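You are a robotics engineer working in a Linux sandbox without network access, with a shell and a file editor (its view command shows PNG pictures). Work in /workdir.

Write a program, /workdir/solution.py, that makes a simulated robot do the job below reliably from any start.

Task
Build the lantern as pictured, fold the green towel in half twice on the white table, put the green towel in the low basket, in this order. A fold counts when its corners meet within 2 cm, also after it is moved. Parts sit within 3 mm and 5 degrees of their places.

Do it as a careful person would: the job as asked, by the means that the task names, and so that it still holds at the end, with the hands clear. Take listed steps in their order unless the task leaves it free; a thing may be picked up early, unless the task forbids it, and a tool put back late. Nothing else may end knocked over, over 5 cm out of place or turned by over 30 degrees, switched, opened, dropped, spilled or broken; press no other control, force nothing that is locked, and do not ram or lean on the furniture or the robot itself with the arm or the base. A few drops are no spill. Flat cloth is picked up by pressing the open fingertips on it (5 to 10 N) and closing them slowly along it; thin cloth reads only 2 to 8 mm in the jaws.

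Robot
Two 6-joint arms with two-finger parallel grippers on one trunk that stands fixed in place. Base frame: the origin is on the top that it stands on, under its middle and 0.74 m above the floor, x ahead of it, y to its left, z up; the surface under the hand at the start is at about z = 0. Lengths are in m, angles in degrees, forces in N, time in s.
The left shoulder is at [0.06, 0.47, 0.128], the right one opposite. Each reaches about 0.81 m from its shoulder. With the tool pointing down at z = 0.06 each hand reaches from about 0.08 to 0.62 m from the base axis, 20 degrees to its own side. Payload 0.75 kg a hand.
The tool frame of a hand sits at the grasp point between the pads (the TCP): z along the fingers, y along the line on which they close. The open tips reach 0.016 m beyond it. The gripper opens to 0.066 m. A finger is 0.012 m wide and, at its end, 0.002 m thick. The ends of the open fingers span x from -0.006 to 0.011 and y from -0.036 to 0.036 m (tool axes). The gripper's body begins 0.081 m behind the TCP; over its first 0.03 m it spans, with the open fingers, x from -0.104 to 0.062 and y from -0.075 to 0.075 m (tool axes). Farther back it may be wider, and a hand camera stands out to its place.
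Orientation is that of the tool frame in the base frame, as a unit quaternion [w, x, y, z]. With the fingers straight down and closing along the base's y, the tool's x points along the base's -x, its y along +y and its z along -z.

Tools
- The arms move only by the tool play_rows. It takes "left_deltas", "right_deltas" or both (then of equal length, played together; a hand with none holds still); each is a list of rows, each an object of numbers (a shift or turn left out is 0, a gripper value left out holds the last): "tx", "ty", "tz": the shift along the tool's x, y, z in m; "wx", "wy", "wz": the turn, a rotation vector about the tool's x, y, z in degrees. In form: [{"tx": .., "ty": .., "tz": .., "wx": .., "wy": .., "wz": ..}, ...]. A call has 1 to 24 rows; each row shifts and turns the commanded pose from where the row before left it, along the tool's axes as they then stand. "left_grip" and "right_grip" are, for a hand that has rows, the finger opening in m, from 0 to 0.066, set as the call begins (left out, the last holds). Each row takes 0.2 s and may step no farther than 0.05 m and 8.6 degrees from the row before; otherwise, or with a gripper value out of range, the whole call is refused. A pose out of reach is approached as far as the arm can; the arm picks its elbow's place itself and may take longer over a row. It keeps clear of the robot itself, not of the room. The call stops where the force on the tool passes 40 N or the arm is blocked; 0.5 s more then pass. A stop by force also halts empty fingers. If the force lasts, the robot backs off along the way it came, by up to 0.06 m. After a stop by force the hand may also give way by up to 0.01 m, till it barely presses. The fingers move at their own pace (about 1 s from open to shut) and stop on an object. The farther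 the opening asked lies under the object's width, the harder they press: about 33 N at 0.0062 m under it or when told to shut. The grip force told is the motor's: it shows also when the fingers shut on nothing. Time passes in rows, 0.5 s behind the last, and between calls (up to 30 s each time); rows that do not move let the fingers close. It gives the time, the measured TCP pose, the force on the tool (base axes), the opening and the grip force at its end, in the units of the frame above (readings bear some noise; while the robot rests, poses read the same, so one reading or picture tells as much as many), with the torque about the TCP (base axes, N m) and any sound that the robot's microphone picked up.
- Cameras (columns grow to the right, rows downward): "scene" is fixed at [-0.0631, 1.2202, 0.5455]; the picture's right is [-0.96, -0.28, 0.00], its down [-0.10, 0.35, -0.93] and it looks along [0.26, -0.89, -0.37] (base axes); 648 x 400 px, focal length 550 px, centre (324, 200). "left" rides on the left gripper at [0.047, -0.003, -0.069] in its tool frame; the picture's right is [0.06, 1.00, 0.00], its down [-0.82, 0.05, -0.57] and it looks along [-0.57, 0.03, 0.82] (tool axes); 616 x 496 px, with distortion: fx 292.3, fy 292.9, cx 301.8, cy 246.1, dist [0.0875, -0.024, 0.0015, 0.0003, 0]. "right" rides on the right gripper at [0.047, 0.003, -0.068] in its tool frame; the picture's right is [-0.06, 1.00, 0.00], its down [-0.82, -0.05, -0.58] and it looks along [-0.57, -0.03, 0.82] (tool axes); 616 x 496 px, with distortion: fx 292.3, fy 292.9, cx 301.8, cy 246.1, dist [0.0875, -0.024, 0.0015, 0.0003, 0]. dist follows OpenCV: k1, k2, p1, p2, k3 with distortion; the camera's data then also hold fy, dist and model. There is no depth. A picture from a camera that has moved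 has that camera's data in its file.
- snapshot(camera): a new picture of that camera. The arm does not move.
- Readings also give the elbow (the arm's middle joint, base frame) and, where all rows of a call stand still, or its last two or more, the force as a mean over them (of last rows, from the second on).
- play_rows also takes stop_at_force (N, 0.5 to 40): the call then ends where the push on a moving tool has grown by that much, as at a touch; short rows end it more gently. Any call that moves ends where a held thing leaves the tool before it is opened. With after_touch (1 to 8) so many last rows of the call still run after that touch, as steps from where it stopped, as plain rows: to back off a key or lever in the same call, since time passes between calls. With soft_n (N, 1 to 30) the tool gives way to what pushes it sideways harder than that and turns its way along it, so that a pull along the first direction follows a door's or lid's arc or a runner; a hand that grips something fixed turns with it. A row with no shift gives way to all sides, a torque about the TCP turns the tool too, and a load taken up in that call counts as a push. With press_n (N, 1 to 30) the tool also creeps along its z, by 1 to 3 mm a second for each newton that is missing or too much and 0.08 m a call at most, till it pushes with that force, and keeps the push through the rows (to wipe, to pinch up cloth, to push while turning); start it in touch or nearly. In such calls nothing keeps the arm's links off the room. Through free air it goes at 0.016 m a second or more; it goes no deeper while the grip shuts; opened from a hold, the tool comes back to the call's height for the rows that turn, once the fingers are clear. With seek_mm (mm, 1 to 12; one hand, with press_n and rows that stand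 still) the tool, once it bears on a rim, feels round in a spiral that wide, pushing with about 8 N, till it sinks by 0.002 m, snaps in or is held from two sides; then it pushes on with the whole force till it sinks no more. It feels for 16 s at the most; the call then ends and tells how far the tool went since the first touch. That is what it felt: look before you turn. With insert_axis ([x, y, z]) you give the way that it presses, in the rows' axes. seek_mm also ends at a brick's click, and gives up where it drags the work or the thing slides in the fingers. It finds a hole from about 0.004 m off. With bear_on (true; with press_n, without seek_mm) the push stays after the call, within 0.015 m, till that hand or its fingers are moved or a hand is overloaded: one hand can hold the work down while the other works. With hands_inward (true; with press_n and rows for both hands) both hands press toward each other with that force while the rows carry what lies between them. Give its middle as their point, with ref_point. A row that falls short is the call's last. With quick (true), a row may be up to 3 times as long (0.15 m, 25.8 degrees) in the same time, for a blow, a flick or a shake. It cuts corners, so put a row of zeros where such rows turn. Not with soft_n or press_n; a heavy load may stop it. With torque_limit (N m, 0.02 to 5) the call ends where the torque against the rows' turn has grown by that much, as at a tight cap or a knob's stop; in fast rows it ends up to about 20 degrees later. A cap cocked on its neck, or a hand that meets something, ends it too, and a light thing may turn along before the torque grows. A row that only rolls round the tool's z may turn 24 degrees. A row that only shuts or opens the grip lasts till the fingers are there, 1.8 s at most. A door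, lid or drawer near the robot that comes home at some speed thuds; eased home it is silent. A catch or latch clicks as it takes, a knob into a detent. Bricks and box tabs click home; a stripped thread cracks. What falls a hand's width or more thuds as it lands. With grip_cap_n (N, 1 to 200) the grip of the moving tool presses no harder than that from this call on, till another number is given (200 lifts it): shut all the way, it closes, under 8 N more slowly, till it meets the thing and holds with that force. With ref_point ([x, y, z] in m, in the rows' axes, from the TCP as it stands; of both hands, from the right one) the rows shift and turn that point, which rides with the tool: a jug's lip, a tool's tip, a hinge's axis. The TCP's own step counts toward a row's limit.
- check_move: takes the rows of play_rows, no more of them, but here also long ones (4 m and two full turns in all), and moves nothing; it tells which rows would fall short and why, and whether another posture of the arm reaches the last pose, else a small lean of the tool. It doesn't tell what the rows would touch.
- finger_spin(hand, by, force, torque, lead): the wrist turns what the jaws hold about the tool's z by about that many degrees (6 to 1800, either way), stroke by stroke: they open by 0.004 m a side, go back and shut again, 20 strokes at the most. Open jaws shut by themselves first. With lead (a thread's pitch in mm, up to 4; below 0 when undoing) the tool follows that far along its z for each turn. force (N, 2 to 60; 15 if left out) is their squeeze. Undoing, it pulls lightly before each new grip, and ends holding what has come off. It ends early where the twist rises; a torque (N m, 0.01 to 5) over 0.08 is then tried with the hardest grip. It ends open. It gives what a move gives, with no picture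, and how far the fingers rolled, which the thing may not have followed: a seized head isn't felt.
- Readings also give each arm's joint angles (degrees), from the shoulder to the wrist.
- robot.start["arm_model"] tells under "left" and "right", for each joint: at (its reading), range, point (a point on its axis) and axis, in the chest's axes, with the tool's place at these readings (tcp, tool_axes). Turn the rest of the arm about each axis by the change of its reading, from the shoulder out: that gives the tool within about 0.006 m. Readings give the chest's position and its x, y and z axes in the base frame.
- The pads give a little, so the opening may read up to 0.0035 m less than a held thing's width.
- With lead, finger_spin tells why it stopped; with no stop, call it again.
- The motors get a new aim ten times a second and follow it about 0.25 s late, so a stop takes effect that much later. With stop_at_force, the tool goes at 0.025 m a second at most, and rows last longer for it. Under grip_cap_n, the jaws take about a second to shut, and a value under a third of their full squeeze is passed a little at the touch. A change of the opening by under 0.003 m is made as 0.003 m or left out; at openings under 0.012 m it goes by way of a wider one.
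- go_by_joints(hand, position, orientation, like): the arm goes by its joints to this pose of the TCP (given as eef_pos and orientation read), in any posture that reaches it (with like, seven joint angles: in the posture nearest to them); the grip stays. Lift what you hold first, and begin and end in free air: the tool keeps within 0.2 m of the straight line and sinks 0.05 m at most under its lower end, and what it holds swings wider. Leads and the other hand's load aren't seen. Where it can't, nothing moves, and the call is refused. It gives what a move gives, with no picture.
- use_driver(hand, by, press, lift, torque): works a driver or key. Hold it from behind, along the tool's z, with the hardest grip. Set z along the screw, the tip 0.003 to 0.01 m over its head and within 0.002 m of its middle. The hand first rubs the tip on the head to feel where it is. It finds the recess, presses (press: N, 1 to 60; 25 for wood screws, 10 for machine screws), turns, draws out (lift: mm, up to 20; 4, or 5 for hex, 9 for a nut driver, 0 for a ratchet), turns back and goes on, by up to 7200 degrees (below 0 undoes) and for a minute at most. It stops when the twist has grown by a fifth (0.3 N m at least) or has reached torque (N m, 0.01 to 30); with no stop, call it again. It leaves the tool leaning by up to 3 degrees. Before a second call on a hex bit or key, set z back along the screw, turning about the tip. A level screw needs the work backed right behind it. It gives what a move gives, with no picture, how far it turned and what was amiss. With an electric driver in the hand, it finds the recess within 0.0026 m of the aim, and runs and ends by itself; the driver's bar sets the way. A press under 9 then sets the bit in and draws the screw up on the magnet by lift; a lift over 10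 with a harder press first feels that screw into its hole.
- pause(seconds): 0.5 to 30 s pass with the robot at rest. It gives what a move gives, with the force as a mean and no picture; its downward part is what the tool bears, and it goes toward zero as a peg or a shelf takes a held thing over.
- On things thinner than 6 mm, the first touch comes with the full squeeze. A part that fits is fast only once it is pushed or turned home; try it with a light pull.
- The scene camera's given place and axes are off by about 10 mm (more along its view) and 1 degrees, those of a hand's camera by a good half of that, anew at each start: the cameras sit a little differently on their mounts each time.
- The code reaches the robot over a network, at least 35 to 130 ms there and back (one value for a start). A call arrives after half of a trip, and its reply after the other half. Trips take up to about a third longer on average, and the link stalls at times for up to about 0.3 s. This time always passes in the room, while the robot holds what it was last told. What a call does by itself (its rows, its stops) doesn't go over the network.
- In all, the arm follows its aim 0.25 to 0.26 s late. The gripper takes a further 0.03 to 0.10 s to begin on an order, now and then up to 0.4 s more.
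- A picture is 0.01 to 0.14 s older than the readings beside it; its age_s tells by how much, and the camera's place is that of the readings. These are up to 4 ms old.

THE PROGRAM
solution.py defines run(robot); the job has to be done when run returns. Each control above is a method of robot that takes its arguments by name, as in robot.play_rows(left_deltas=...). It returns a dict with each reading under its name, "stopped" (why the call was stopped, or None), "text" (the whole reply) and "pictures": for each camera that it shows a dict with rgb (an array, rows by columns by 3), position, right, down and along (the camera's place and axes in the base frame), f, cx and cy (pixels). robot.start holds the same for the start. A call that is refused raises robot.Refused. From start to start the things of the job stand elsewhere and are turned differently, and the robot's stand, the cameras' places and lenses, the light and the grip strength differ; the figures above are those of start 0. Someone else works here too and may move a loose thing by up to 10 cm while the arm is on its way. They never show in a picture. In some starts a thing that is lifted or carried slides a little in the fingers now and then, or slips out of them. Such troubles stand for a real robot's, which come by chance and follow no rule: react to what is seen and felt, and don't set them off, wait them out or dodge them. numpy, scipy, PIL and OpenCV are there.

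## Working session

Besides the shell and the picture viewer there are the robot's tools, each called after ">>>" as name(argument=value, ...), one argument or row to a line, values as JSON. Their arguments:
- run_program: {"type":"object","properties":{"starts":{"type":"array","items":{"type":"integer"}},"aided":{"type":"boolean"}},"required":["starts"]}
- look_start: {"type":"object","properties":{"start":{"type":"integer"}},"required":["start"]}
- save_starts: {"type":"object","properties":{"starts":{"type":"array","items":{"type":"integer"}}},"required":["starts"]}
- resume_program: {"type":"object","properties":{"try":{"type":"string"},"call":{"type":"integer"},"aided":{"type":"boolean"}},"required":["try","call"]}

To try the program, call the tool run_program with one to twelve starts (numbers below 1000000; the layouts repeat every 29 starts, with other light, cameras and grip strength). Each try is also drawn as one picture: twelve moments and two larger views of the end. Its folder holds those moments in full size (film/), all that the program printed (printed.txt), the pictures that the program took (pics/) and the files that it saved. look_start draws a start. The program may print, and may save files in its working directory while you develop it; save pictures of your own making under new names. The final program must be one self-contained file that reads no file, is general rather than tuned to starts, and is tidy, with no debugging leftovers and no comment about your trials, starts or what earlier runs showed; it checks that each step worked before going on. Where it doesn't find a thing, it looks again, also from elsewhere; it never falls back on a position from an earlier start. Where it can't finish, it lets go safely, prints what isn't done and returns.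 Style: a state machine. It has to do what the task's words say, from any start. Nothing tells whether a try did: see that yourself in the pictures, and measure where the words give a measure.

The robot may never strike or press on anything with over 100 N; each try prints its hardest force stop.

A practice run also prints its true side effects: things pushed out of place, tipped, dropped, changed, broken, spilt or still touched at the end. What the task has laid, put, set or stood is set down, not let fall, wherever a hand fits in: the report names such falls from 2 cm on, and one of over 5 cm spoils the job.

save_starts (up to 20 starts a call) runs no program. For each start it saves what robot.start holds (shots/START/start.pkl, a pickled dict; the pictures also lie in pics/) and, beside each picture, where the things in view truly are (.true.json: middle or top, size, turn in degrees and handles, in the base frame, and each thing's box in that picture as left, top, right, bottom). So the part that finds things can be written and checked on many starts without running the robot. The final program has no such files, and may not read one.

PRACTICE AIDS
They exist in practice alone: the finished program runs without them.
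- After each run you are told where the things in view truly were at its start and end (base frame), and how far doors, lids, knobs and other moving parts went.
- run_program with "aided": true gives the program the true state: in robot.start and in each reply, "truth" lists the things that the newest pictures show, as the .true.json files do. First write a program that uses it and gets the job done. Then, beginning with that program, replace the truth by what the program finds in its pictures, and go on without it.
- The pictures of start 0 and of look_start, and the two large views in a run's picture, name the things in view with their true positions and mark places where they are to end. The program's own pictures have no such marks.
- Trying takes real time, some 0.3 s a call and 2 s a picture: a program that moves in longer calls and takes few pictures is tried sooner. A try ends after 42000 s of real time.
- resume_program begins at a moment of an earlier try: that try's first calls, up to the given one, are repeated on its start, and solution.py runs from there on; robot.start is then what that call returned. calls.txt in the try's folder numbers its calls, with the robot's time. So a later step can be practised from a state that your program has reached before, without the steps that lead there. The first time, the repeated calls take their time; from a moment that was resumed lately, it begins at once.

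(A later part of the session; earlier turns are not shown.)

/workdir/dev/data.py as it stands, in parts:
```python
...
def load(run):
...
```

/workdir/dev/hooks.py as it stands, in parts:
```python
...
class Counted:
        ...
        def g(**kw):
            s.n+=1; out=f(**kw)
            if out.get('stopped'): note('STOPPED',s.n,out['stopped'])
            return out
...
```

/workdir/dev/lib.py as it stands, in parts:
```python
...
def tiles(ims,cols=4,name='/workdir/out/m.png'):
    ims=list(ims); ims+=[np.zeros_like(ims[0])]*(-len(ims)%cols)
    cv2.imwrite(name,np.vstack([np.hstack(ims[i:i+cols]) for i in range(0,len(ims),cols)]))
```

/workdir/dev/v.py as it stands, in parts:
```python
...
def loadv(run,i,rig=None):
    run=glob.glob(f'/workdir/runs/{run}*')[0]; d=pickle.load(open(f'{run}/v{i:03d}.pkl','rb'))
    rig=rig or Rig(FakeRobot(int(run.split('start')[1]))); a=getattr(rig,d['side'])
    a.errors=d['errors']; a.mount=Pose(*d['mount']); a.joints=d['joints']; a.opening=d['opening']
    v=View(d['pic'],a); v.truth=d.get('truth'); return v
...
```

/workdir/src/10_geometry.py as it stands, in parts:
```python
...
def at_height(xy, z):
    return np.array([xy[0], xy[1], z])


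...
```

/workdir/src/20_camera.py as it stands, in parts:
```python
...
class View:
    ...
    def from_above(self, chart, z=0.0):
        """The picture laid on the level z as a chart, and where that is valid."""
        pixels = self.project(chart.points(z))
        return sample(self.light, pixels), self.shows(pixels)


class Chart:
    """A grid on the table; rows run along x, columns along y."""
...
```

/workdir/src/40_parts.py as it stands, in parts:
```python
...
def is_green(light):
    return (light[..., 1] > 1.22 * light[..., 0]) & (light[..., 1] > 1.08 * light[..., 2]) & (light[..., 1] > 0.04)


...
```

```bash
cd /workdir && cat src/50_lantern.py; cat dev/lib.py dev/v.py dev/vv.py dev/exp_tv.py
```

```text
# ---------------------------------------------------------------- building the lantern

SEAT = {FOOT: 0.0, CUP: 0.024, TEALIGHT: 0.0287, GLASS: 0.024, BAND: 0.024, CROWN: 0.088}    # above the table
MOUTH = {FOOT: 0.0, CUP: 0.030, TEALIGHT: 0.038, GLASS: 0.030, BAND: 0.094, CROWN: 0.094}   # where it enters
# Where the fingertips take each part: how far ahead of them its axis is, their height on it and its width there.
# The band is wider than the jaws open, so it is taken by a chord.
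GRIP = {FOOT: (0.0, 0.025, 0.055), CUP: (0.0, 0.008, 0.045), TEALIGHT: (0.0, 0.010, 0.038),
        GLASS: (0.0, 0.050, 0.062), BAND: (0.019, 0.003, 0.065), CROWN: (0.0, 0.008, 0.064)}
BAND_SQUEEZE = 0.0626                                      # a harder grip would shoot it out of the jaws
CLEAR_HEIGHT = 0.135

# Looks over the left arm's side of the table: bearing, reach, height, yaw from the bearing, lean.
SURVEY = [(-35, 0.33, 0.23, 0, 15), (-65, 0.33, 0.23, 0, 10), (-75, 0.17, 0.22, -15, -3), (-35, 0.16, 0.22, 0, -3),
          (5, 0.17, 0.22, 10, -3), (0, 0.33, 0.23, 0, 15), (-5, 0.36, 0.21, -75, 10), (-25, 0.44, 0.20, -110, 5),
          (-55, 0.42, 0.20, 80, 10), (-65, 0.30, 0.19, 60, 20)]
SURVEY_AGAIN = [(-45, 0.42, 0.2, 20, 10), (-20, 0.42, 0.2, 0, 10), (5, 0.42, 0.2, 10, 10), (25, 0.28, 0.22, 0, 5),
                (-15, 0.25, 0.2, 30, 0), (-55, 0.24, 0.2, -30, 0), (-70, 0.38, 0.2, -50, 5), (-80, 0.26, 0.2, -45, 5),
                (-40, 0.30, 0.2, 150, 0), (-60, 0.44, 0.2, 0, 5)]


def hand_hull(opening):
    """Points on the outside of the hand, tool frame."""
    half = opening / 2 / MM
    fingers = [(x + (x - 2.5) * share * 1.3, side * (half + 3 + 19 * share), 16 - 44 * share)
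               for x in (-6, 2.5, 11) for side in (1, -1) for share in (0, 0.25, 0.5, 1, 1.5)]
    body = [(x, y, -81) for x in (-35, 0, 35) for y in (-75, -40, 0, 40, 75)]
    ends = [(x, y, z) for x, z in ((-104, -81), (-70, -81), (45, -52), (66, -62)) for y in (-25, 0, 25)]
    return np.array(fingers + body + ends) * MM


def clearance(points, posts):
    """Least distance of points from upright posts (x, y, radius, height)."""
    aside = np.linalg.norm(points[:, None, :2] - posts[:, :2], axis=2) - posts[:, 2]
    above = points[:, 2:] - posts[:, 3]
    return np.where((aside > 0) & (above > 0), np.hypot(aside, above), np.maximum(aside, above)).min()


class Lantern:
    """The left arm's work: it finds the parts and fits them together one by one."""

    def __init__(self, rig):
        self.rig, self.arm = rig, rig.left
        self.places = {}                   # where each loose part, and the foot, stands
        self.fitted = []                   # parts that sit on the foot
        self.views, self.ground = [], None
        self.held = None                   # pose of the part in the hand, tool frame
        self.taken_at = None               # the hand's pose when it took that part
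        self.width, self.lean, self.tries = 0.0, 0.0, 0
        self.foot_lost = False

    def stack(self, foot=None):
        foot = self.places[FOOT] if foot is None else foot
        return {shape: Pose(foot + UP * SEAT[shape]) for shape in [FOOT] + self.fitted}

    def standing(self, but=None):
        things = {**{shape: Pose(place) for shape, place in self.places.items()}, **self.stack()}
        return {shape: pose for shape, pose in things.items() if shape is not but}

    def look_around(self, stations):
        views = []
        for bearing, reach, height, yaw, lean in stations:
            place = at_height(self.arm.shoulder + direction(bearing) * reach, height)
            self.arm.travel(Pose(place, hand_axes(bearing + yaw, lean)), CLEAR_HEIGHT, OPEN)
            views.append(self.arm.look())
        return views

    def sightings_in(self, views, slack):
        for view in views:
            view.place()
        found = [sight(view, shape, Pose(place), self.standing(but=shape), slack, least=0.72)
                 for view in views for shape, place in self.places.items()]
        return [s for s in found if s and s.extent > 0.4 and colour_fits(s)]

    def survey(self):
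        """Finds all parts and calibrates the left arm on them."""
        views = self.look_around(SURVEY)
        self.arm.mount = find_mount(views, self.arm.mount)
        for slack, stations in ((0.06, []), (0.015, []), (0.015, SURVEY_AGAIN)):
            views += self.look_around(stations)
            for view in views:
                view.place()
            sightings = agreed([s for view in views for s in spot_parts(view, PARTS, slack)], 1.2 * slack)
            if len(sightings) < 6:
                raise Trouble("hardly any of the lantern's parts are in sight")
            self.places = calibrate([self.arm], sightings, {})
            if slack < 0.05 and len(self.places) == len(PARTS):
                self.views = views
                return
        raise Trouble("some of the lantern's parts are not in sight")

    def calibrate_other_arm(self, arm):
        """The right arm looks at the same parts, so that both arms agree on where things are."""
        nearest = sorted(self.places.values(), key=lambda place: place[1])
        views = []
        for i, (bearing, reach, height, twist) in enumerate([(55, 0.33, 0.25, 0), (70, 0.45, 0.17, -35), (62, 0.56, 0.24, 35),
                                                             (50, 0.52, 0.27, -30), (72, 0.55, 0.16, 30), (65, 0.42, 0.30, 0),
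                                                             (75, 0.28, 0.16, 30)]):
            place = at_height(arm.shoulder + direction(bearing) * reach, height)
            pose = arm.viewpoint(place, nearest[i % 3], twist)
            if arm.reaches(pose):
                arm.go(pose, OPEN)
                views.append(arm.look())
        arm.mount = find_mount(views, arm.mount)
        for view in views:
            view.place()
        sightings = [s for view in views for s in spot_parts(view, PARTS, 0.08)]
        sightings = [s for s in sightings if length(s.pose.p - self.places[s.shape]) < 0.11]
        if len(sightings) < 3:
            raise Trouble("the right hand does not see the lantern's parts")
        calibrate([arm], sightings, self.places)
        sightings = self.sightings_in(self.views + views, 0.01)
        self.places.update(calibrate([self.arm, arm], sightings, {}))
        for view in self.views:
            view.place()
        self.ground = Ground(self.views, self.places, self.arm.shoulder)

    def gripping(self, shape, place, yaw, lean):
        """The hand's pose when it holds the part that stands at `place`."""
        ahead, height, _ = GRIP[shape]
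        height += 0.004 * np.sin(np.radians(abs(lean)))
        return tips_at(place - direction(yaw) * ahead + UP * height, hand_axes(yaw, lean))

    def opening_for(self, shape):
        return min(OPEN, GRIP[shape][2] + 0.012)

    def best_way(self, shape, place, leans, headroom=0.06):
        """The yaw and lean at which the hand takes a part at `place` with the most room around it."""
        posts = [(*pose.p[:2], other.radius, pose.p[2] + other.height) for other, pose in self.standing(but=shape).items()
                 if length((pose.p - place)[:2]) > 0.01]
        base = self.arm.shoulder[:2]
        posts = np.array(posts + [(*base, 0.11, 0.012), (*base, 0.06, 0.2), (0, 0, 0.05, 0.5)])
        hull, bearing = hand_hull(self.opening_for(shape)), self.arm.bearing(place)
        best_lean, widest = (-10, 160) if shape is BAND else (0, 130)
        ways = []
        for lean in leans:
            for turn in np.arange(-widest, widest, 10) + 3.7 * self.tries % 10:
                pose = self.gripping(shape, place, bearing + turn, lean)
                joints = [self.arm.joints_for(p, margin=5) for p in (pose, pose.shifted(UP * headroom))]
                if all(q is not None and q[2] > 36 for q in joints):
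                    points = pose.outward(hull)
                    room = min(clearance(points, posts), 0.02) + min(self.ground.chart.lookup(self.ground.room, points).min(), 0.02) / 2
                    awkward = 0.04 * abs(turn) + (0.7 if shape is BAND else 0.5 if lean < 0 else 0.2) * abs(lean - best_lean)
                    ways.append((room / MM - awkward, bearing + turn, lean))
        if not ways:
            raise Trouble(f"the {shape.name} is out of reach")
        return max(ways)[1:]

    def find_foot(self, view, slack, in_hand=None):
        """Sights the foot under the parts that sit on it; a large slack searches the table round about."""
        def others(foot):
            things = {**self.standing(), **self.stack(foot), **(in_hand or {})}
            return {shape: pose for shape, pose in things.items() if shape is not FOOT}

        place = self.places[FOOT]
        if slack > 0.02 and len(Outline(view, FOOT, Pose(place), others(place)).points) >= 14:
            shifts = Chart((-slack, -slack), (slack, slack), 0.003).points().reshape(-1, 3)
            place = best_shift(view, FOOT, Pose(place), others(place), shifts, 0.003).p
        found = sight(view, FOOT, Pose(place), others(place), min(slack, 0.012), least=0.75)
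        if found and found.extent > 0.2 and abs(found.pose.p[2]) < 0.006:
            self.places[FOOT], self.foot_lost = found.pose.p, False
            note("foot", found.pose.p / MM, found)
            return True
        return False

    def look_for(self, shape):
        """Looks for a part that is not where it was: from near by, then from all over."""
        arm, was = self.arm, self.places[shape]
        stations = sorted(SURVEY + SURVEY_AGAIN, key=lambda s: length(
            (arm.shoulder + direction(s[0]) * s[1] + direction(s[0] + s[3]) * 0.08 - was)[:2]))
        for station in stations:
            view, = self.look_around([station])
            found = [s for s in spot_parts(view, PARTS, 0.012) if s.shape is shape]
            if found:
                self.places[shape] = at_height(found[0].pose.p, 0)
            if self.find_foot(view, 0.12) if shape is FOOT else found:
                return
        raise Trouble(f"the {shape.name} is not in sight")

    def carrying_height(self, shape, goal):
        """How high the fingertips go on the way: only as high as it takes, in case the part should slip."""
        way = np.linspace(self.arm.tips[:2], goal[:2], 12)
        tops = [pose.p[2] + other.height for other, pose in self.standing(but=shape).items()
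                if np.linalg.norm(way - pose.p[:2], axis=1).min() < 0.17]
        return max(tops + [0.02]) + 0.022 + GRIP[shape][1]

    def site(self):
        """Where to build: a spot with room round it, in easy reach and well away from the towel."""
        spots = self.ground.chart.points().reshape(-1, 3)
        reach = np.linalg.norm(spots[:, :2] - self.arm.shoulder[:2], axis=1)
        gaps = np.min([np.linalg.norm(spots - place, axis=1) - shape.radius
                       for shape, place in self.places.items() if shape is not FOOT], axis=0) - FOOT.radius
        room = self.ground.room.ravel()
        merit = (2 * np.minimum(gaps, 0.045) + np.minimum(spots[:, 1] - self.ground.towel_side, 0.24) + 0.5 * np.minimum(room, 0.12)
                 - 0.3 * np.maximum(np.abs(reach - 0.32) - 0.05, 0))
        staying = np.linalg.norm(spots - self.places[FOOT], axis=1) < 0.005
        usable = (gaps > 0.015) & (room > 0.06) & (self.ground.bare_room.ravel() > 0.03) & (0.2 < reach) & (reach < 0.45)
        return spots[np.where(staying, merit + 0.015, np.where(usable, merit, -1)).argmax()]

    def pick(self, shape):
        arm, place = self.arm, self.places[shape]
        level = place[2] if place[2] > 0.01 else 0.0
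        self.tries += 1
        yaw, self.lean = self.best_way(shape, place, range(-20, 36, 5))
        back = -direction(yaw) * (0.005 if shape is BAND else 0.0)       # the band is nudged into the jaws
        over = UP * (shape.height - GRIP[shape][1] + 0.004)
        lookout = self.gripping(shape, place + over, yaw, self.lean) * Pose([0.012, 0, -0.045])
        arm.travel(lookout, CLEAR_HEIGHT, self.opening_for(shape))
        for slack in (0.012, 0.003):
            found = sight(arm.look(), shape, Pose(place), self.standing(but=shape), slack, least=0.55)
            if not found:
                self.look_for(shape)
                raise Trouble(f"the {shape.name} has been moved")
            ray = found.pose.p - found.view.camera.p
            place = found.pose.p + ray * (np.clip(found.pose.p[2], level - 0.002, level + 0.004) - found.pose.p[2]) / ray[2]
            hover = self.gripping(shape, place + over + back, yaw, self.lean)
            note("pick", shape.name, yaw, self.lean, place / MM, found)
            for attempt in range(6):
                miss = (hover.outward(TIPS) - arm.tips) @ about_z(yaw)
                if length(miss) < 0.002 and abs(miss[1]) < max(0.0005, (self.opening_for(shape) - GRIP[shape][2]) / 5):
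                    break
                arm.play(arm.ease_down(hover, 0.005))
                if slack > 0.01:
                    break
        self.places[shape] = place
        grip = self.gripping(shape, place, yaw, self.lean)
        arm.move(grip.shifted(back), grip.shifted(-1.4 * back), step=0.003, free=False)
        for attempt in range(3):
            high = arm.tips[2] - grip.outward(TIPS)[2]
            if abs(high) < 0.001:
                break
            if high > 0.005:
                raise Trouble(f"a finger has come down on the {shape.name}")
            arm.move(arm.target.shifted(-UP * high), step=0.001, free=False)
        if shape is BAND:
            place = self.places[BAND] = at_height(arm.tips + direction(yaw) * GRIP[BAND][0], place[2])
        arm.hold_still(5, grip=BAND_SQUEEZE if shape is BAND else 0)
        self.held, self.taken_at, self.width = arm.pose.inverse() * Pose(place), arm.target, arm.opening
        note("gripped", arm.opening / MM, (arm.pose.p - arm.target.p) / MM, arm.force)
        if abs(arm.opening - GRIP[shape][2]) > (0.0008 if shape is BAND else 0.005):
            raise Trouble(f"the fingers have missed the {shape.name}")
        arm.move(arm.target.shifted(UP * 0.04), step=0.01)
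        self.measure_held(shape, arm.look(), 0.005)

    def is_holding(self):
        least = BAND_SQUEEZE + 0.0006 if self.width > BAND_SQUEEZE + 0.0015 else max(0.03, self.width - 0.003)
        return self.held is not None and least < self.arm.opening < self.width + 0.002

    def measure_held(self, shape, view, slack=0.004):
        found = sight(view, shape, view.tool * self.held, self.standing(but=shape), slack, lean=1.5, least=0.5)
        if not found or not self.is_holding():
            raise Trouble(f"the {shape.name} is not held as it should be")
        self.held = view.tool.inverse() * found.pose
        note("held", self.held.p / MM, found.pose.R[:2, 2] * 57.3, found, self.arm.opening / MM)

    def measure_seat(self, shape, view, slack):
        """The lantern's axis at table level, from the outlines of the foot and the glass; None if neither shows."""
        in_hand = {shape: view.tool * self.held}
        seen = self.find_foot(view, slack, in_hand)
        found = [self.places[FOOT]] if seen else []
        foot, things = self.places[FOOT], {**self.standing(), **in_hand}
        glass = GLASS in self.fitted and sight(view, GLASS, things.pop(GLASS), things, least=0.6)
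        if glass and glass.extent > 0.2:
            ray = glass.pose.outward(UP * GLASS.height) - view.camera.p
            rim = view.camera.p + ray * (foot[2] + SEAT[GLASS] + GLASS.height - view.camera.p[2]) / ray[2]
            note("glass", rim / MM, glass)
            if length((rim - foot)[:2]) < 0.004:
                found.append(at_height(rim, foot[2]))
        return np.mean(found, axis=0) if found else None

    def upright(self, yaw):
        """The hand's axes that have the held part upright."""
        R = hand_axes(yaw, self.lean)
        return turned(np.degrees(np.cross(R @ self.held.R[:, 2], UP))) @ R

    def holding_at(self, place, R):
        return Pose(place - R @ self.held.p, R)

    def let_go(self, shape):
        arm = self.arm
        start = arm.target.shifted(UP * np.clip(arm.pose.p[2] - arm.target.p[2], 0.0, 0.01))
        if length(start.p - arm.target.p) > 0.001:
            arm.move(start.shifted(-UP * 0.0005), free=False)
        for attempt in range(3):
            arm.hold_still(3, grip=self.opening_for(shape))
            if arm.opening > self.opening_for(shape) - (0.0005 if shape is BAND else 0.003):
                break
            arm.hold_still(2, grip=arm.opening - 0.005)        # the gripper ignores an order that changes too little
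        self.held = None
        away = -unit(at_height(start.R[:, 2] - start.R[:, 0], 0))
        if shape is BAND:
            start = start.shifted(away * 0.025 + UP * 0.002)
        arm.move(start, start.shifted(UP * 0.02), start.shifted(UP * 0.05 + away * 0.001 * max(self.lean, 0)), step=0.006)

    def put_back(self, shape):
        """Frees the hand; a part that it still holds goes back where it was taken."""
        arm = self.arm
        arm.hold_still(1)
        if self.is_holding() and length(arm.target.p - self.taken_at.p) > 0.003:
            arm.travel(self.taken_at.shifted(UP * 0.02), self.carrying_height(shape, self.taken_at.p))
            arm.move(self.taken_at, step=0.004, free=False)
        self.let_go(shape)

    def set_down(self, shape, place):
        arm = self.arm
        R = self.upright(self.best_way(shape, place, [self.lean])[0])
        arm.travel(self.holding_at(place + UP * 0.02, R), self.carrying_height(shape, place))
        self.measure_held(shape, arm.look())
        arm.move(self.holding_at(place - UP * 0.003, R), step=0.003, free=False)
        self.places[shape] = at_height((arm.pose * self.held).p, 0)
        self.let_go(shape)

    def lookouts(self, shape, view):
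        """Poses near that of the view from which the foot should show beside the held part, the best first."""
        rated = []
        for shift in Chart((-0.12, -0.12), (0.13, 0.13), 0.06).points(0.05).reshape(-1, 3):
            pose = view.tool.shifted(shift)
            if self.arm.reaches(pose) and self.ground.chart.lookup(self.ground.room, pose.p[None]) > 0.08:
                things = {**self.stack(self.places[FOOT] - shift), shape: view.tool * self.held}
                outline = Outline(view, FOOT, things.pop(FOOT), things)
                shown = view.shows(outline.pixels).sum() if len(outline.pixels) else 0
                rated.append((shown / outline.whole - 1.5 * length(shift), pose))
        return [pose for _, pose in sorted(rated, key=lambda entry: -entry[0])[:4]]

    def carry_to_lantern(self, shape):
        """Brings the held part over the lantern, also if that has been moved; gives the hand's yaw and the axis."""
        arm = self.arm
        top = max(SEAT[other] + other.height for other in self.stack())
        for attempt in range(3):
            foot = self.places[FOOT]
            yaw, _ = self.best_way(shape, foot + UP * SEAT[shape], [self.lean], top + 0.03 - SEAT[shape])
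            over = self.holding_at(foot + UP * (top + 0.02), self.upright(yaw))
            arm.travel(over, self.carrying_height(shape, foot))
            view = arm.look()
            self.measure_held(shape, view)
            if self.find_foot(view, 0.012, {shape: view.tool * self.held}):
                return yaw, self.places[FOOT]
            for lookout in self.lookouts(shape, view):
                arm.go(lookout)
                view = arm.look()
                if self.find_foot(view, 0.12, {shape: view.tool * self.held}):
                    break
            else:
                break
            if length(self.places[FOOT] - foot) < 0.01:
                return yaw, self.places[FOOT]
        self.foot_lost = True
        raise Trouble("the foot is not where it was")

    def fit(self, shape):
        """Pecks at the seat, in a widening search, till the part goes in; then lowers it home."""
        arm = self.arm
        yaw, axis = self.carry_to_lantern(shape)
        top = max(SEAT[other] + other.height for other in self.stack())
        nudge = np.zeros(3)

        def height():
            return (arm.pose * self.held).p[2] - axis[2]

        for attempt in range(12):
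            R = self.upright(yaw)
            arm.play(arm.ease_down(self.holding_at(axis + nudge + UP * max(top, MOUTH[shape] + 0.004), R), 0.005))
            view = arm.look()
            self.measure_held(shape, view)
            nudge = 0.5 * nudge - 0.6 * at_height((arm.pose * self.held).p - axis, 0)
            measured = self.measure_seat(shape, view, 0.003)
            axis = axis if measured is None else measured
            aim = axis + nudge + direction(137.5 * attempt) * 0.0008 * np.sqrt(max(0, attempt - 1))
            arm.play(arm.ease_down(self.holding_at(aim + UP * (MOUTH[shape] - 0.005), R), 0.010), free=False)
            note("peck", ((arm.pose * self.held).p - axis - UP * MOUTH[shape]) / MM, arm.force)
            if height() > MOUTH[shape] - 0.002:
                continue
            for depth in (0.004, 0.007):
                arm.move(self.holding_at(aim + UP * (SEAT[shape] - depth), R), step=0.003, free=False)
                note("down", ((arm.pose * self.held).p - axis - UP * SEAT[shape]) / MM, arm.force, arm.opening / MM)
                if height() > SEAT[shape] - depth + 0.0015:
                    break
            else:
                self.foot_lost = True
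                raise Trouble(f"the {shape.name} meets no seat")
            if not self.is_holding():
                raise Trouble(f"the {shape.name} has slipped")
            if height() < SEAT[shape] + 0.0015:
                self.let_go(shape)
                return
        raise Trouble(f"the {shape.name} does not go in")

    def band_shows(self, view):
        """Whether the lower end of the glass, seen from the side, is covered by something dark."""
        foot = self.places[FOOT]
        spokes = np.array([direction(heading(view.camera.p - foot) + angle) for angle in range(-50, 51, 5)])
        band, glass = (np.median([sample(view.light, view.project(foot + spokes * radius + UP * (SEAT[BAND] + z)))[:, 0] for z in heights])
                       for radius, heights in ((BAND.radius, (0.012, 0.014)), (GLASS.radius, (0.024, 0.03))))
        note("band", band * 100, glass * 100)
        return band < 0.5 * glass

    def is_seated(self, shape):
        """Looks whether the part sits in its place; one that lies askew on the lantern is noted as loose there."""
        arm = self.arm
        for turn in (None, 0, 50, -50):
            if turn is not None:
                yaw = arm.bearing(self.places[FOOT]) + turn
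                back, height = (0.11, 0.09) if shape is BAND else (0.05, 0.15)
                pose = arm.viewpoint(self.places[FOOT] - direction(yaw) * back + UP * height, self.places[FOOT] + UP * SEAT[shape])
                if not arm.reaches(pose, pose.shifted(UP * 0.06)):
                    continue
                arm.travel(pose, CLEAR_HEIGHT)
            elif shape is BAND:
                continue
            view = arm.look()
            if not self.find_foot(view, 0.006, {shape: Pose(self.places[FOOT] + UP * SEAT[shape])}):
                continue
            if shape is BAND:
                return self.band_shows(view)
            seat = self.places[FOOT] + UP * SEAT[shape]
            found = sight(view, shape, Pose(seat), self.standing(but=shape), 0.004, lean=3, least=0.65)
            note("after", found and (found.pose.p - seat) / MM, found and found.pose.tilt(), found)
            if found and found.extent > 0.3 and found.pose.p[2] > seat[2] - 0.003 and (shape is GLASS or colour_fits(found)):
                if length((found.pose.p - seat)[:2]) < 0.004 and found.pose.p[2] < seat[2] + 0.0025 and found.pose.tilt() < 4:
                    return True
                if turn is not None:
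                    self.places[shape] = found.pose.p
                    return False
        return False

    def accept(self, shape):
        self.fitted.append(shape)
        del self.places[shape]
"""Loads src/* as a module-like namespace for offline work."""
import glob,pickle,sys,numpy as np
for _f in sorted(glob.glob('/workdir/src/*.py')):
    exec(compile(open(_f).read(),_f,'exec'),globals())
np.set_printoptions(precision=2,suppress=True,linewidth=200)
class FakeRobot:
    def __init__(s,n): s.start=pickle.load(open(f'/workdir/shots/{n%29}/start.pkl','rb'))
def rgb8(v,gain=0.8): return np.ascontiguousarray((np.clip(v.light*gain,0,1)**(1/2.2)*255).astype(np.uint8)[...,::-1])
def overlay(v,items,others=None,zoom=3,size=None):
    """items: [(shape,pose)] -> rotated crop round the first"""
    im=cv2.resize(rgb8(v),None,fx=zoom,fy=zoom,interpolation=cv2.INTER_CUBIC); box=None
    for sh,p in items:
        o=Outline(v,sh,p,{k:q for k,q in (others or {}).items() if k is not sh}); ok=v.shows(o.pixels)
        for q,k in zip(o.pixels,ok): cv2.circle(im,tuple(np.int32((q+0.5)*zoom*8-4)),8,(0,255,0) if k else (255,0,0),-1,cv2.LINE_AA,3)
        if box is None: box=(o.pixels.min(0)+o.pixels.max(0))/2; half=size or max(60,int(np.ptp(o.pixels,axis=0).max()*0.65))
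    c=cv2.getRectSubPix(im,(2*half*zoom,2*half*zoom),tuple(map(float,box*zoom)))
    return cv2.resize(cv2.rotate(c,cv2.ROTATE_180),(400,400),interpolation=cv2.INTER_AREA)
def tiles(ims,cols=4,name='/workdir/out/m.png'):
    ims=list(ims); ims+=[np.zeros_like(ims[0])]*(-len(ims)%cols)
    cv2.imwrite(name,np.vstack([np.hstack(ims[i:i+cols]) for i in range(0,len(ims),cols)]))
import sys; sys.path.insert(0,'/workdir/dev')
from lib import *
def loadv(run,i,rig=None):
    run=glob.glob(f'/workdir/runs/{run}*')[0]; d=pickle.load(open(f'{run}/v{i:03d}.pkl','rb'))
    rig=rig or Rig(FakeRobot(int(run.split('start')[1]))); a=getattr(rig,d['side'])
    a.errors=d['errors']; a.mount=Pose(*d['mount']); a.joints=d['joints']; a.opening=d['opening']
    v=View(d['pic'],a); v.truth=d.get('truth'); return v
def whole(v,label='',k=0.75):
    im=cv2.resize(cv2.rotate(rgb8(v),cv2.ROTATE_180),None,fx=k,fy=k,interpolation=cv2.INTER_AREA); cv2.putText(im,str(label),(4,16),0,0.55,(0,255,255),1); return im
if __name__=='__main__':
    tiles([whole(loadv(sys.argv[1],int(i)),i,float(sys.argv[3])) for i in sys.argv[4:]],int(sys.argv[2]))
import sys; sys.path.insert(0,'/workdir/dev')
from v import *
ims=[]
for a in sys.argv[3:]:
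    run,ids=a.split(':')
    for i in ids.split(','): ims.append(whole(loadv(run,int(i)),run[-3:]+':'+i,float(sys.argv[2])))
tiles(ims,int(sys.argv[1]))
def PATCH(job):
    def place_foot():
        L,R=job.rig.left,job.rig.right; mid=np.array([0.38,job.lantern.ground.towel_side-0.235,0]); note('mid',mid*1e3)
        for a,spots in ((R,[(-0.15,-0.15,0.30),(-0.05,-0.05,0.28),(0.08,-0.18,0.26),(0.10,-0.06,0.16),(-0.02,-0.12,0.16),(-0.15,0.05,0.2)]),(L,[(-0.15,0.22,0.30),(0.0,0.2,0.26),(-0.17,0.05,0.24),(-0.05,0.05,0.16)])):
            for s in spots:
                for k in range(10):
                    p=mid+s-direction(a.bearing(mid+s))*0.02*k
                    P=a.viewpoint(p,mid+[0.02,0,0])
                    if a.reaches(P) and a.needs(P)[2]>34: a.travel(P,0.16); a.look(); break
                else: note('no',s)
            job.park(a,40 if a is R else 0)
        print(job.rig.robot.snapshot(camera='scene')['t'] if 0 else '')
    job.place_foot=place_foot
    job.step(); job.step(); job.state=None
```

```bash
cd /workdir && for r in runs/032*; do echo $r; ls $r | grep -c '^v0'; tail -16 $r/notes.txt | tr '\n' ' '; echo; done; cat dev/cloth_lib.py; cat dev/exp_cloth8.py
```

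```text
runs/032_start111
27
# 12 # 13 # 14 # 15 # 16 mid [ 380. -110.    0.] # 17 # 18 # 19 # 20 # 21 # 22 # 23 # 24 # 25 # 26 
runs/032_start112
26
# 11 # 12 # 13 # 14 # 15 mid [ 380. -110.    0.] # 16 # 17 # 18 # 19 # 20 # 21 # 22 # 23 # 24 # 25 
runs/032_start113
37
# 22 # 23 # 24 # 25 # 26 mid [380.  95.   0.] # 27 # 28 # 29 # 30 # 31 # 32 # 33 # 34 # 35 # 36 
runs/032_start135
27
# 12 # 13 # 14 # 15 # 16 mid [380.  80.   0.] # 17 # 18 # 19 # 20 # 21 # 22 # 23 # 24 # 25 # 26 

def tips(point,z,yaw,lean=0.0):
    R=hand_axes(yaw,lean); return Pose(at_height(point,z)-R[:,2]*0.016,R)
def tipz(a): return (a.pose.p+a.pose.R[:,2]*0.016)[2]
def straddle(a,corner,out,yaw,lean,upper,inset=0.015):
    p=corner-direction(out)*inset
    a.go(tips(p,0.09,yaw,lean),grip=0.05)
    a.move(tips(p,0.025,yaw,lean),step=0.015)
    a.move(tips(p,-0.004,yaw,lean),step=0.003,free=False); z0=tipz(a); f=a.force[2]
    for rise in ((0.002,0.0005,-0.002) if upper else (-0.003,-0.006)):
        a.move(tips(p,z0+rise,yaw,lean),step=0.001,free=False); z1=tipz(a)
        a.hold_still(6,grip=0)
        print(a.side,'touch %.1f F %.1f, shut at %.1f, w %.1f'%(z0*1e3,f,z1*1e3,a.opening*1e3))
        if a.opening>0.002: return p
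        a.play(a.line(tips(p,z0+0.012,yaw,lean))+[None]*3,grip=0.05)
    raise Trouble('no grip')
def arc(p,q,height,yaws,leans,z1=0.012,n=14):
    out=[]
    for s in np.linspace(0,1,n+1)[1:]:
        u=(1-np.cos(np.pi*s))/2
        out.append(tips(p+(q-p)*u,height*np.sin(np.pi*s)+0.004+(z1-0.004)*s,yaws[0]+(yaws[1]-yaws[0])*u,leans[0]+(leans[1]-leans[0])*u))
    return out
def release(*arms):
    rig=arms[0].rig
    rig.play({a:[None]*4 for a in arms},{a:0.045 for a in arms},free=False)
    rig.play({a:a.line(a.true_pose(a.aim).shifted(UP*0.07),step=0.015) for a in arms},{})
def corners(robot,tag=''):
    return np.array(towel_truth(robot,tag=tag)['own_corners'])

def tip_pose(p,R): return Pose(p-R[:,2]*0.016,R)
def carry(a,apex,end,spin,trail,motion,n=8):
    """tips from where they are over apex to end; the hand spins about z and pitches so that the tips trail"""
    P=a.true_pose(a.aim); p=P.p+P.R[:,2]*0.016; axis=direction(motion+90); out=[]
    for i in range(1,2*n+1):
        s=i/(2*n); q=p+(apex-p)*i/n if i<=n else apex+(end-apex)*(i-n)/n
        out.append(a.needs(tip_pose(q,turned(axis*trail*s)@about_z(spin*min(1,2*s))@P.R)))
    return out
def pinch_top(a,p,yaw,lean,w=0.05,n=6):
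    a.go(tips(p,0.09,yaw,lean),grip=w)
    a.move(tips(p,0.025,yaw,lean),step=0.015)
    a.hold_still(10,press_n=n); z=tipz(a)
    a.hold_still(8,grip=0,press_n=n); print('pinch at %.1f w %.1f'%(z*1e3,a.opening*1e3))
def from_above(a,p,yaw,lean,z,want):
    a.go(tips(p,0.09,yaw,lean),grip=0.05)
    a.move(tips(p,0.035,yaw,lean),step=0.015)
    for z in np.arange(z,-0.01,-0.002):
        a.move(tips(p,z,yaw,lean),step=0.003,free=False); z1=tipz(a)
        a.hold_still(6,grip=0); print('shut at %.1f, w %.1f F %.1f'%(z1*1e3,a.opening*1e3,a.force[2]))
        if a.opening>want: return
        a.play(a.line(tips(p,z+0.008,yaw,lean))+[None]*3,grip=0.05,free=False)
def pinch_top(a,p,yaw,lean,w=0.05,depth=0.008):
    a.go(tips(p,0.09,yaw,lean),grip=w)
    a.move(tips(p,0.025,yaw,lean),step=0.015)
    a.move(tips(p,0.005-depth,yaw,lean),step=0.003,free=False); z=tipz(a); f=a.force[2]
    a.hold_still(7,grip=0); print('pinch at %.1f F %.1f w %.1f'%(z*1e3,f,a.opening*1e3))
def brief(robot,tag):
    t=thing(robot.snapshot(camera='scene'),'green towel'); c=np.array(t['own_corners'])
    print(tag,' '.join('%d,%d,%d'%tuple(np.round(p*1e3)) for p in c),'top',t['top_z'],t['lies_open']); return c
corners=lambda robot,tag='':brief(robot,tag)
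def within_reach(a,p,R):
    for extra in range(0,60,1):
        P=tip_pose(p,turned(direction(a.bearing(p)-90)*extra)@R); q=a.joints_for(P)
        if q is not None and q[2]>36: return q
    raise Trouble('reach')
def track(a,stops,step=0.025,counts=None):
    """stops: (tips, R)"""
    P=a.true_pose(a.aim); last=Pose(P.p+P.R[:,2]*0.016,P.R); out=[]
    for (p,R),n in zip(stops,counts):
        goal=Pose(p,R)
        out+=[within_reach(a,x.p,x.R) for x in (last.toward(goal,(i+1)/n) for i in range(n))]; last=goal
    return out
def tip_at(a): return (a.pose.p+a.pose.R[:,2]*0.016)*1e3
def straddle(a,corner,out,yaw,lean,upper,inset=0.015,w=0.05,want=0.002):
    p=corner-direction(out)*inset
    a.go(tips(p,0.09,yaw,lean),grip=w)
    a.move(tips(p,0.035,yaw,lean),step=0.015)
    a.move(tips(p,(0.004 if upper==2 else -0.003),yaw,lean),step=0.003,free=False); z0=tipz(a); f=a.force[2]
    for rise in ((0.002,0.0005,-0.002) if upper else (-0.003,-0.006)):
        a.move(tips(p,z0+rise,yaw,lean),step=0.001,free=False); z1=tipz(a)
        a.hold_still(6,grip=0)
        print(a.side,'touch %.1f F %.1f, shut at %.1f, w %.1f'%(z0*1e3,f,z1*1e3,a.opening*1e3))
        if a.opening>want: return p
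        a.play(a.line(tips(p,z0+0.012,yaw,lean))+[None]*3,grip=w)
    raise Trouble('no grip')
def run(robot):
    rig=dev_rig(robot); L,R=rig.left,rig.right
    rig.play({a:a.line(a.pose.shifted(UP*0.03)) for a in (L,R)},{})
    c=corners(robot)
    d=heading(c[3]-c[0]); u,v=direction(d),direction(d-90)
    pl=straddle(L,c[3],d+55,d+45,-20,False,inset=0.03,w=0.066); L.look()
    pr=straddle(R,c[3]+v*0.15,d-45,d-45,20,False,inset=0.02,w=0.06); R.look(); corners(robot,'pinched')
    def both(s,z,trail,n):
        T=turned(direction(d-90)*trail)
        r=rig.play({L:track(L,[(at_height(pl+u*s,z),T@hand_axes(d+45,-20))],counts=[n]),R:track(R,[(at_height(pr+u*s,z),T@hand_axes(d-45,10))],counts=[n])},{})
        print(tip_at(L),tip_at(R),L.opening,R.opening,r['stopped'],[k for k in r if 'reach' in k]); corners(robot,'at %.2f'%s)
    both(0.02,0.1,0,5); both(0.09,0.19,10,7); both(-0.01,0.2,20,6); both(-0.15,0.06,40,9)
    release(L,R); corners(robot,'rough'); L.look(); R.look()
    rig.play({L:L.swing(Pose([0.3,0.25,0.2],hand_axes(-80))),R:R.swing(Pose([0.28,-0.16,0.16],hand_axes(80)))},{L:0.066,R:0.066}); R.look(); L.look()
```

```bash
cd /workdir && python3 dev/v.py 032_start111 4 0.7 17 18 19 20 21 22 23 24 25 26
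```

```text
(no output)
```

View /workdir/out/m.png

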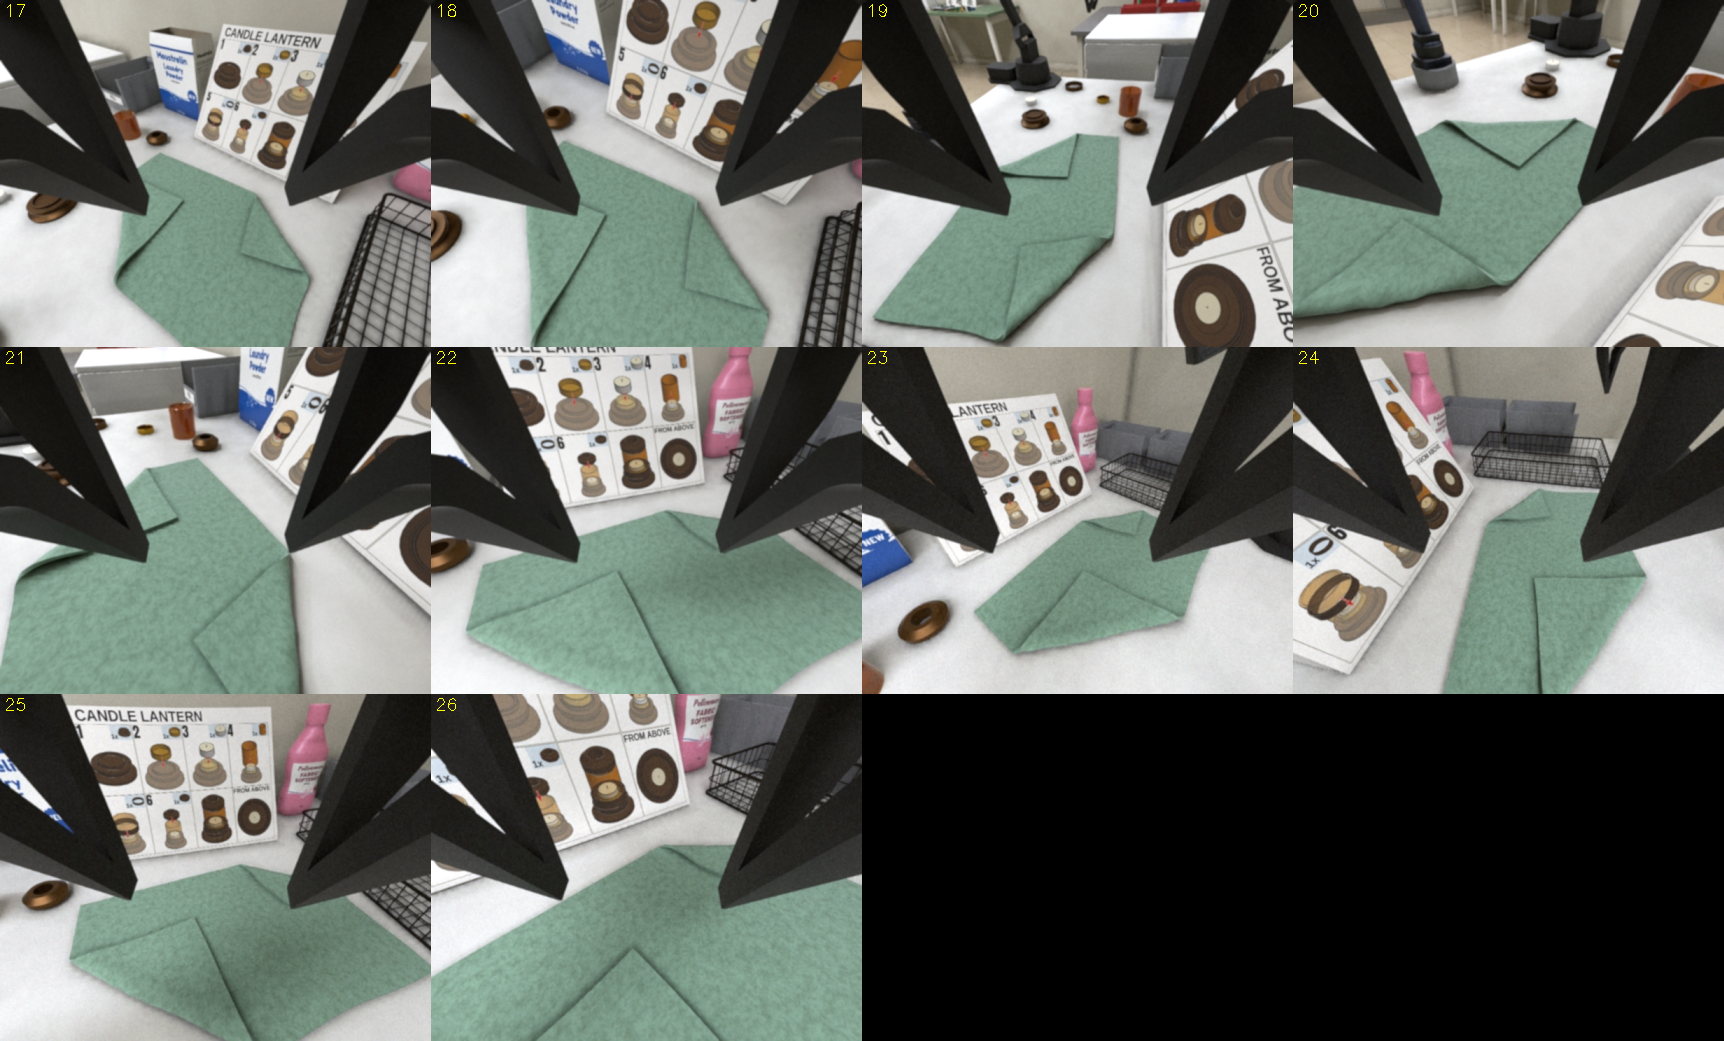

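```bash
cd /workdir && cat > dev/t_chart.py <<'E'
import sys; sys.path.insert(0,'/workdir/dev')
from v import *
def topdown(im): return np.ascontiguousarray(im[::-1,::-1])
def chart8(v,ch,z=0.006,gain=1.2,label=''):
    im,ok=v.from_above(ch,z); o=(np.clip(im*gain,0,1)**(1/2.2)*255*ok[...,None]).astype(np.uint8)[...,::-1]
    o=topdown(o); cv2.putText(o,str(label),(4,16),0,0.55,(0,255,255),1); return o
if __name__=='__main__':
    run=sys.argv[1]; y=float(sys.argv[2]); ch=Chart((0.13,y-0.42),(0.63,y+0.32),0.0016)
    tiles([chart8(loadv(run,int(i)),ch,label=i) for i in sys.argv[3:]],4)
E
python3 dev/t_chart.py 032_start111 -0.11 17 18 19 20 21 22 23 24 25 26
```

```text
(no output)
```

View /workdir/out/m.png

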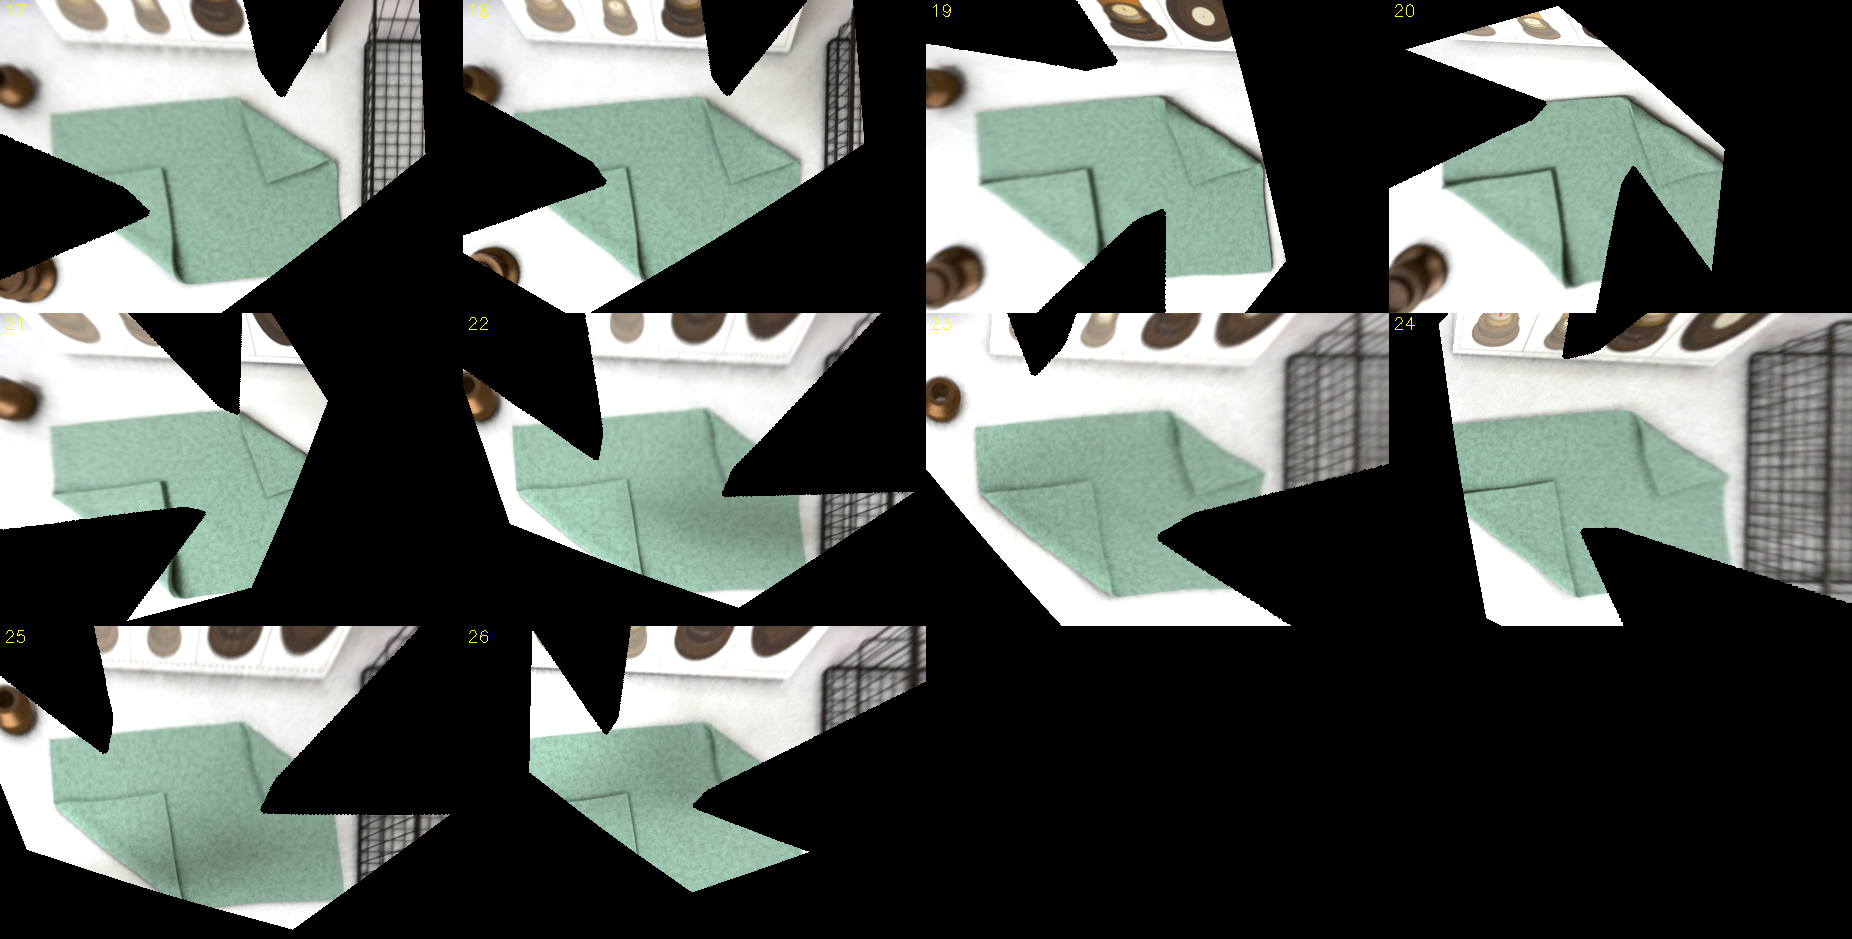

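```bash
cd /workdir && cat > dev/t_zoom.py <<'E'
import sys; sys.path.insert(0,'/workdir/dev')
from t_chart import *
ims=[]
for run,ids,c in (('032_start111',(18,20,21,26),(0.36,-0.05)),('032_start111',(17,18,19,21),(0.34,-0.22)),('032_start113',(28,30,31,36),(0.40,0.14))):
    for i in ids:
        v=loadv(run,i); ch=Chart((c[0]-0.09,c[1]-0.09),(c[0]+0.09,c[1]+0.09),0.0005)
        ims.append(chart8(v,ch,0.008,1.6,'%d %s'%(i,((v.camera.p-at_height(c,0))*100).round())))
tiles(ims,4)
for run in ('032_start111','032_start112','032_start113','032_start135'):
  import glob
  fs=sorted(glob.glob('runs/%s/v0*.pkl'%run))
  for f in fs[:2]+fs[-12::2]:
    d=pickle.load(open(f,'rb')); l=(d['pic']['rgb']/255.)**2.2; b=np.median(l[l[...,1]>=np.percentile(l[...,1],85)],axis=0); g=is_green(l/b)
    print(f[-17:],d['side'],b,np.median(l[g],axis=0) if g.sum()>500 else '',round(g.mean(),2))
E
python3 dev/t_zoom.py
```

```text
start111/v000.pkl left [0.51 0.43 0.32] [0.13 0.17 0.1 ] 0.07
start111/v001.pkl left [0.41 0.35 0.26] [0.1  0.12 0.07] 0.09
start111/v015.pkl right [0.45 0.43 0.34] [0.11 0.16 0.1 ] 0.1
start111/v017.pkl right [0.4  0.38 0.3 ] [0.1  0.15 0.09] 0.18
start111/v019.pkl right [0.32 0.3  0.23] [0.08 0.12 0.07] 0.18
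start111/v021.pkl right [0.33 0.31 0.25] [0.09 0.14 0.08] 0.33
start111/v023.pkl left [0.38 0.32 0.23] [0.09 0.12 0.07] 0.13
start111/v025.pkl left [0.45 0.37 0.28] [0.09 0.12 0.07] 0.27
start112/v000.pkl left [0.44 0.4  0.33] [0.11 0.16 0.1 ] 0.05
start112/v001.pkl left [0.49 0.44 0.36] [0.12 0.17 0.11] 0.08
start112/v014.pkl right [0.48 0.43 0.33] [0.12 0.16 0.1 ] 0.1
start112/v016.pkl right [0.42 0.36 0.29] [0.1  0.14 0.08] 0.17
start112/v018.pkl right [0.39 0.34 0.27] [0.09 0.12 0.07] 0.21
start112/v020.pkl right [0.42 0.37 0.29] [0.1  0.14 0.08] 0.34
start112/v022.pkl left [0.38 0.34 0.28] [0.09 0.13 0.08] 0.1
start112/v024.pkl left [0.41 0.37 0.3 ] [0.08 0.12 0.07] 0.19
start113/v000.pkl left [0.42 0.38 0.28] [0.1  0.14 0.08] 0.25
start113/v001.pkl left [0.32 0.29 0.22] [0.08 0.12 0.07] 0.21
start113/v025.pkl right [0.52 0.45 0.35] [0.11 0.15 0.09] 0.11
start113/v027.pkl right [0.49 0.43 0.33] [0.1  0.14 0.08] 0.18
start113/v029.pkl right [0.58 0.51 0.4 ] [0.13 0.18 0.11] 0.21
start113/v031.pkl right [0.37 0.32 0.25] [0.08 0.11 0.07] 0.36
start113/v033.pkl left [0.32 0.29 0.22] [0.07 0.1  0.06] 0.1
start113/v035.pkl left [0.39 0.35 0.27] [0.08 0.11 0.06] 0.19
start135/v000.pkl left [0.32 0.29 0.23] [0.08 0.12 0.07] 0.23
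start135/v001.pkl left [0.34 0.32 0.25] [0.08 0.11 0.07] 0.19
start135/v015.pkl right [0.29 0.22 0.17] [0.06 0.08 0.04] 0.13
start135/v017.pkl right [0.23 0.18 0.14] [0.05 0.06 0.03] 0.15
start135/v019.pkl right [0.23 0.18 0.14] [0.05 0.06 0.03] 0.17
start135/v021.pkl right [0.29 0.23 0.17] [0.06 0.08 0.04] 0.3
start135/v023.pkl left [0.36 0.33 0.26] [0.08 0.12 0.07] 0.1
start135/v025.pkl left [0.3  0.28 0.22] [0.07 0.1  0.06] 0.18
```

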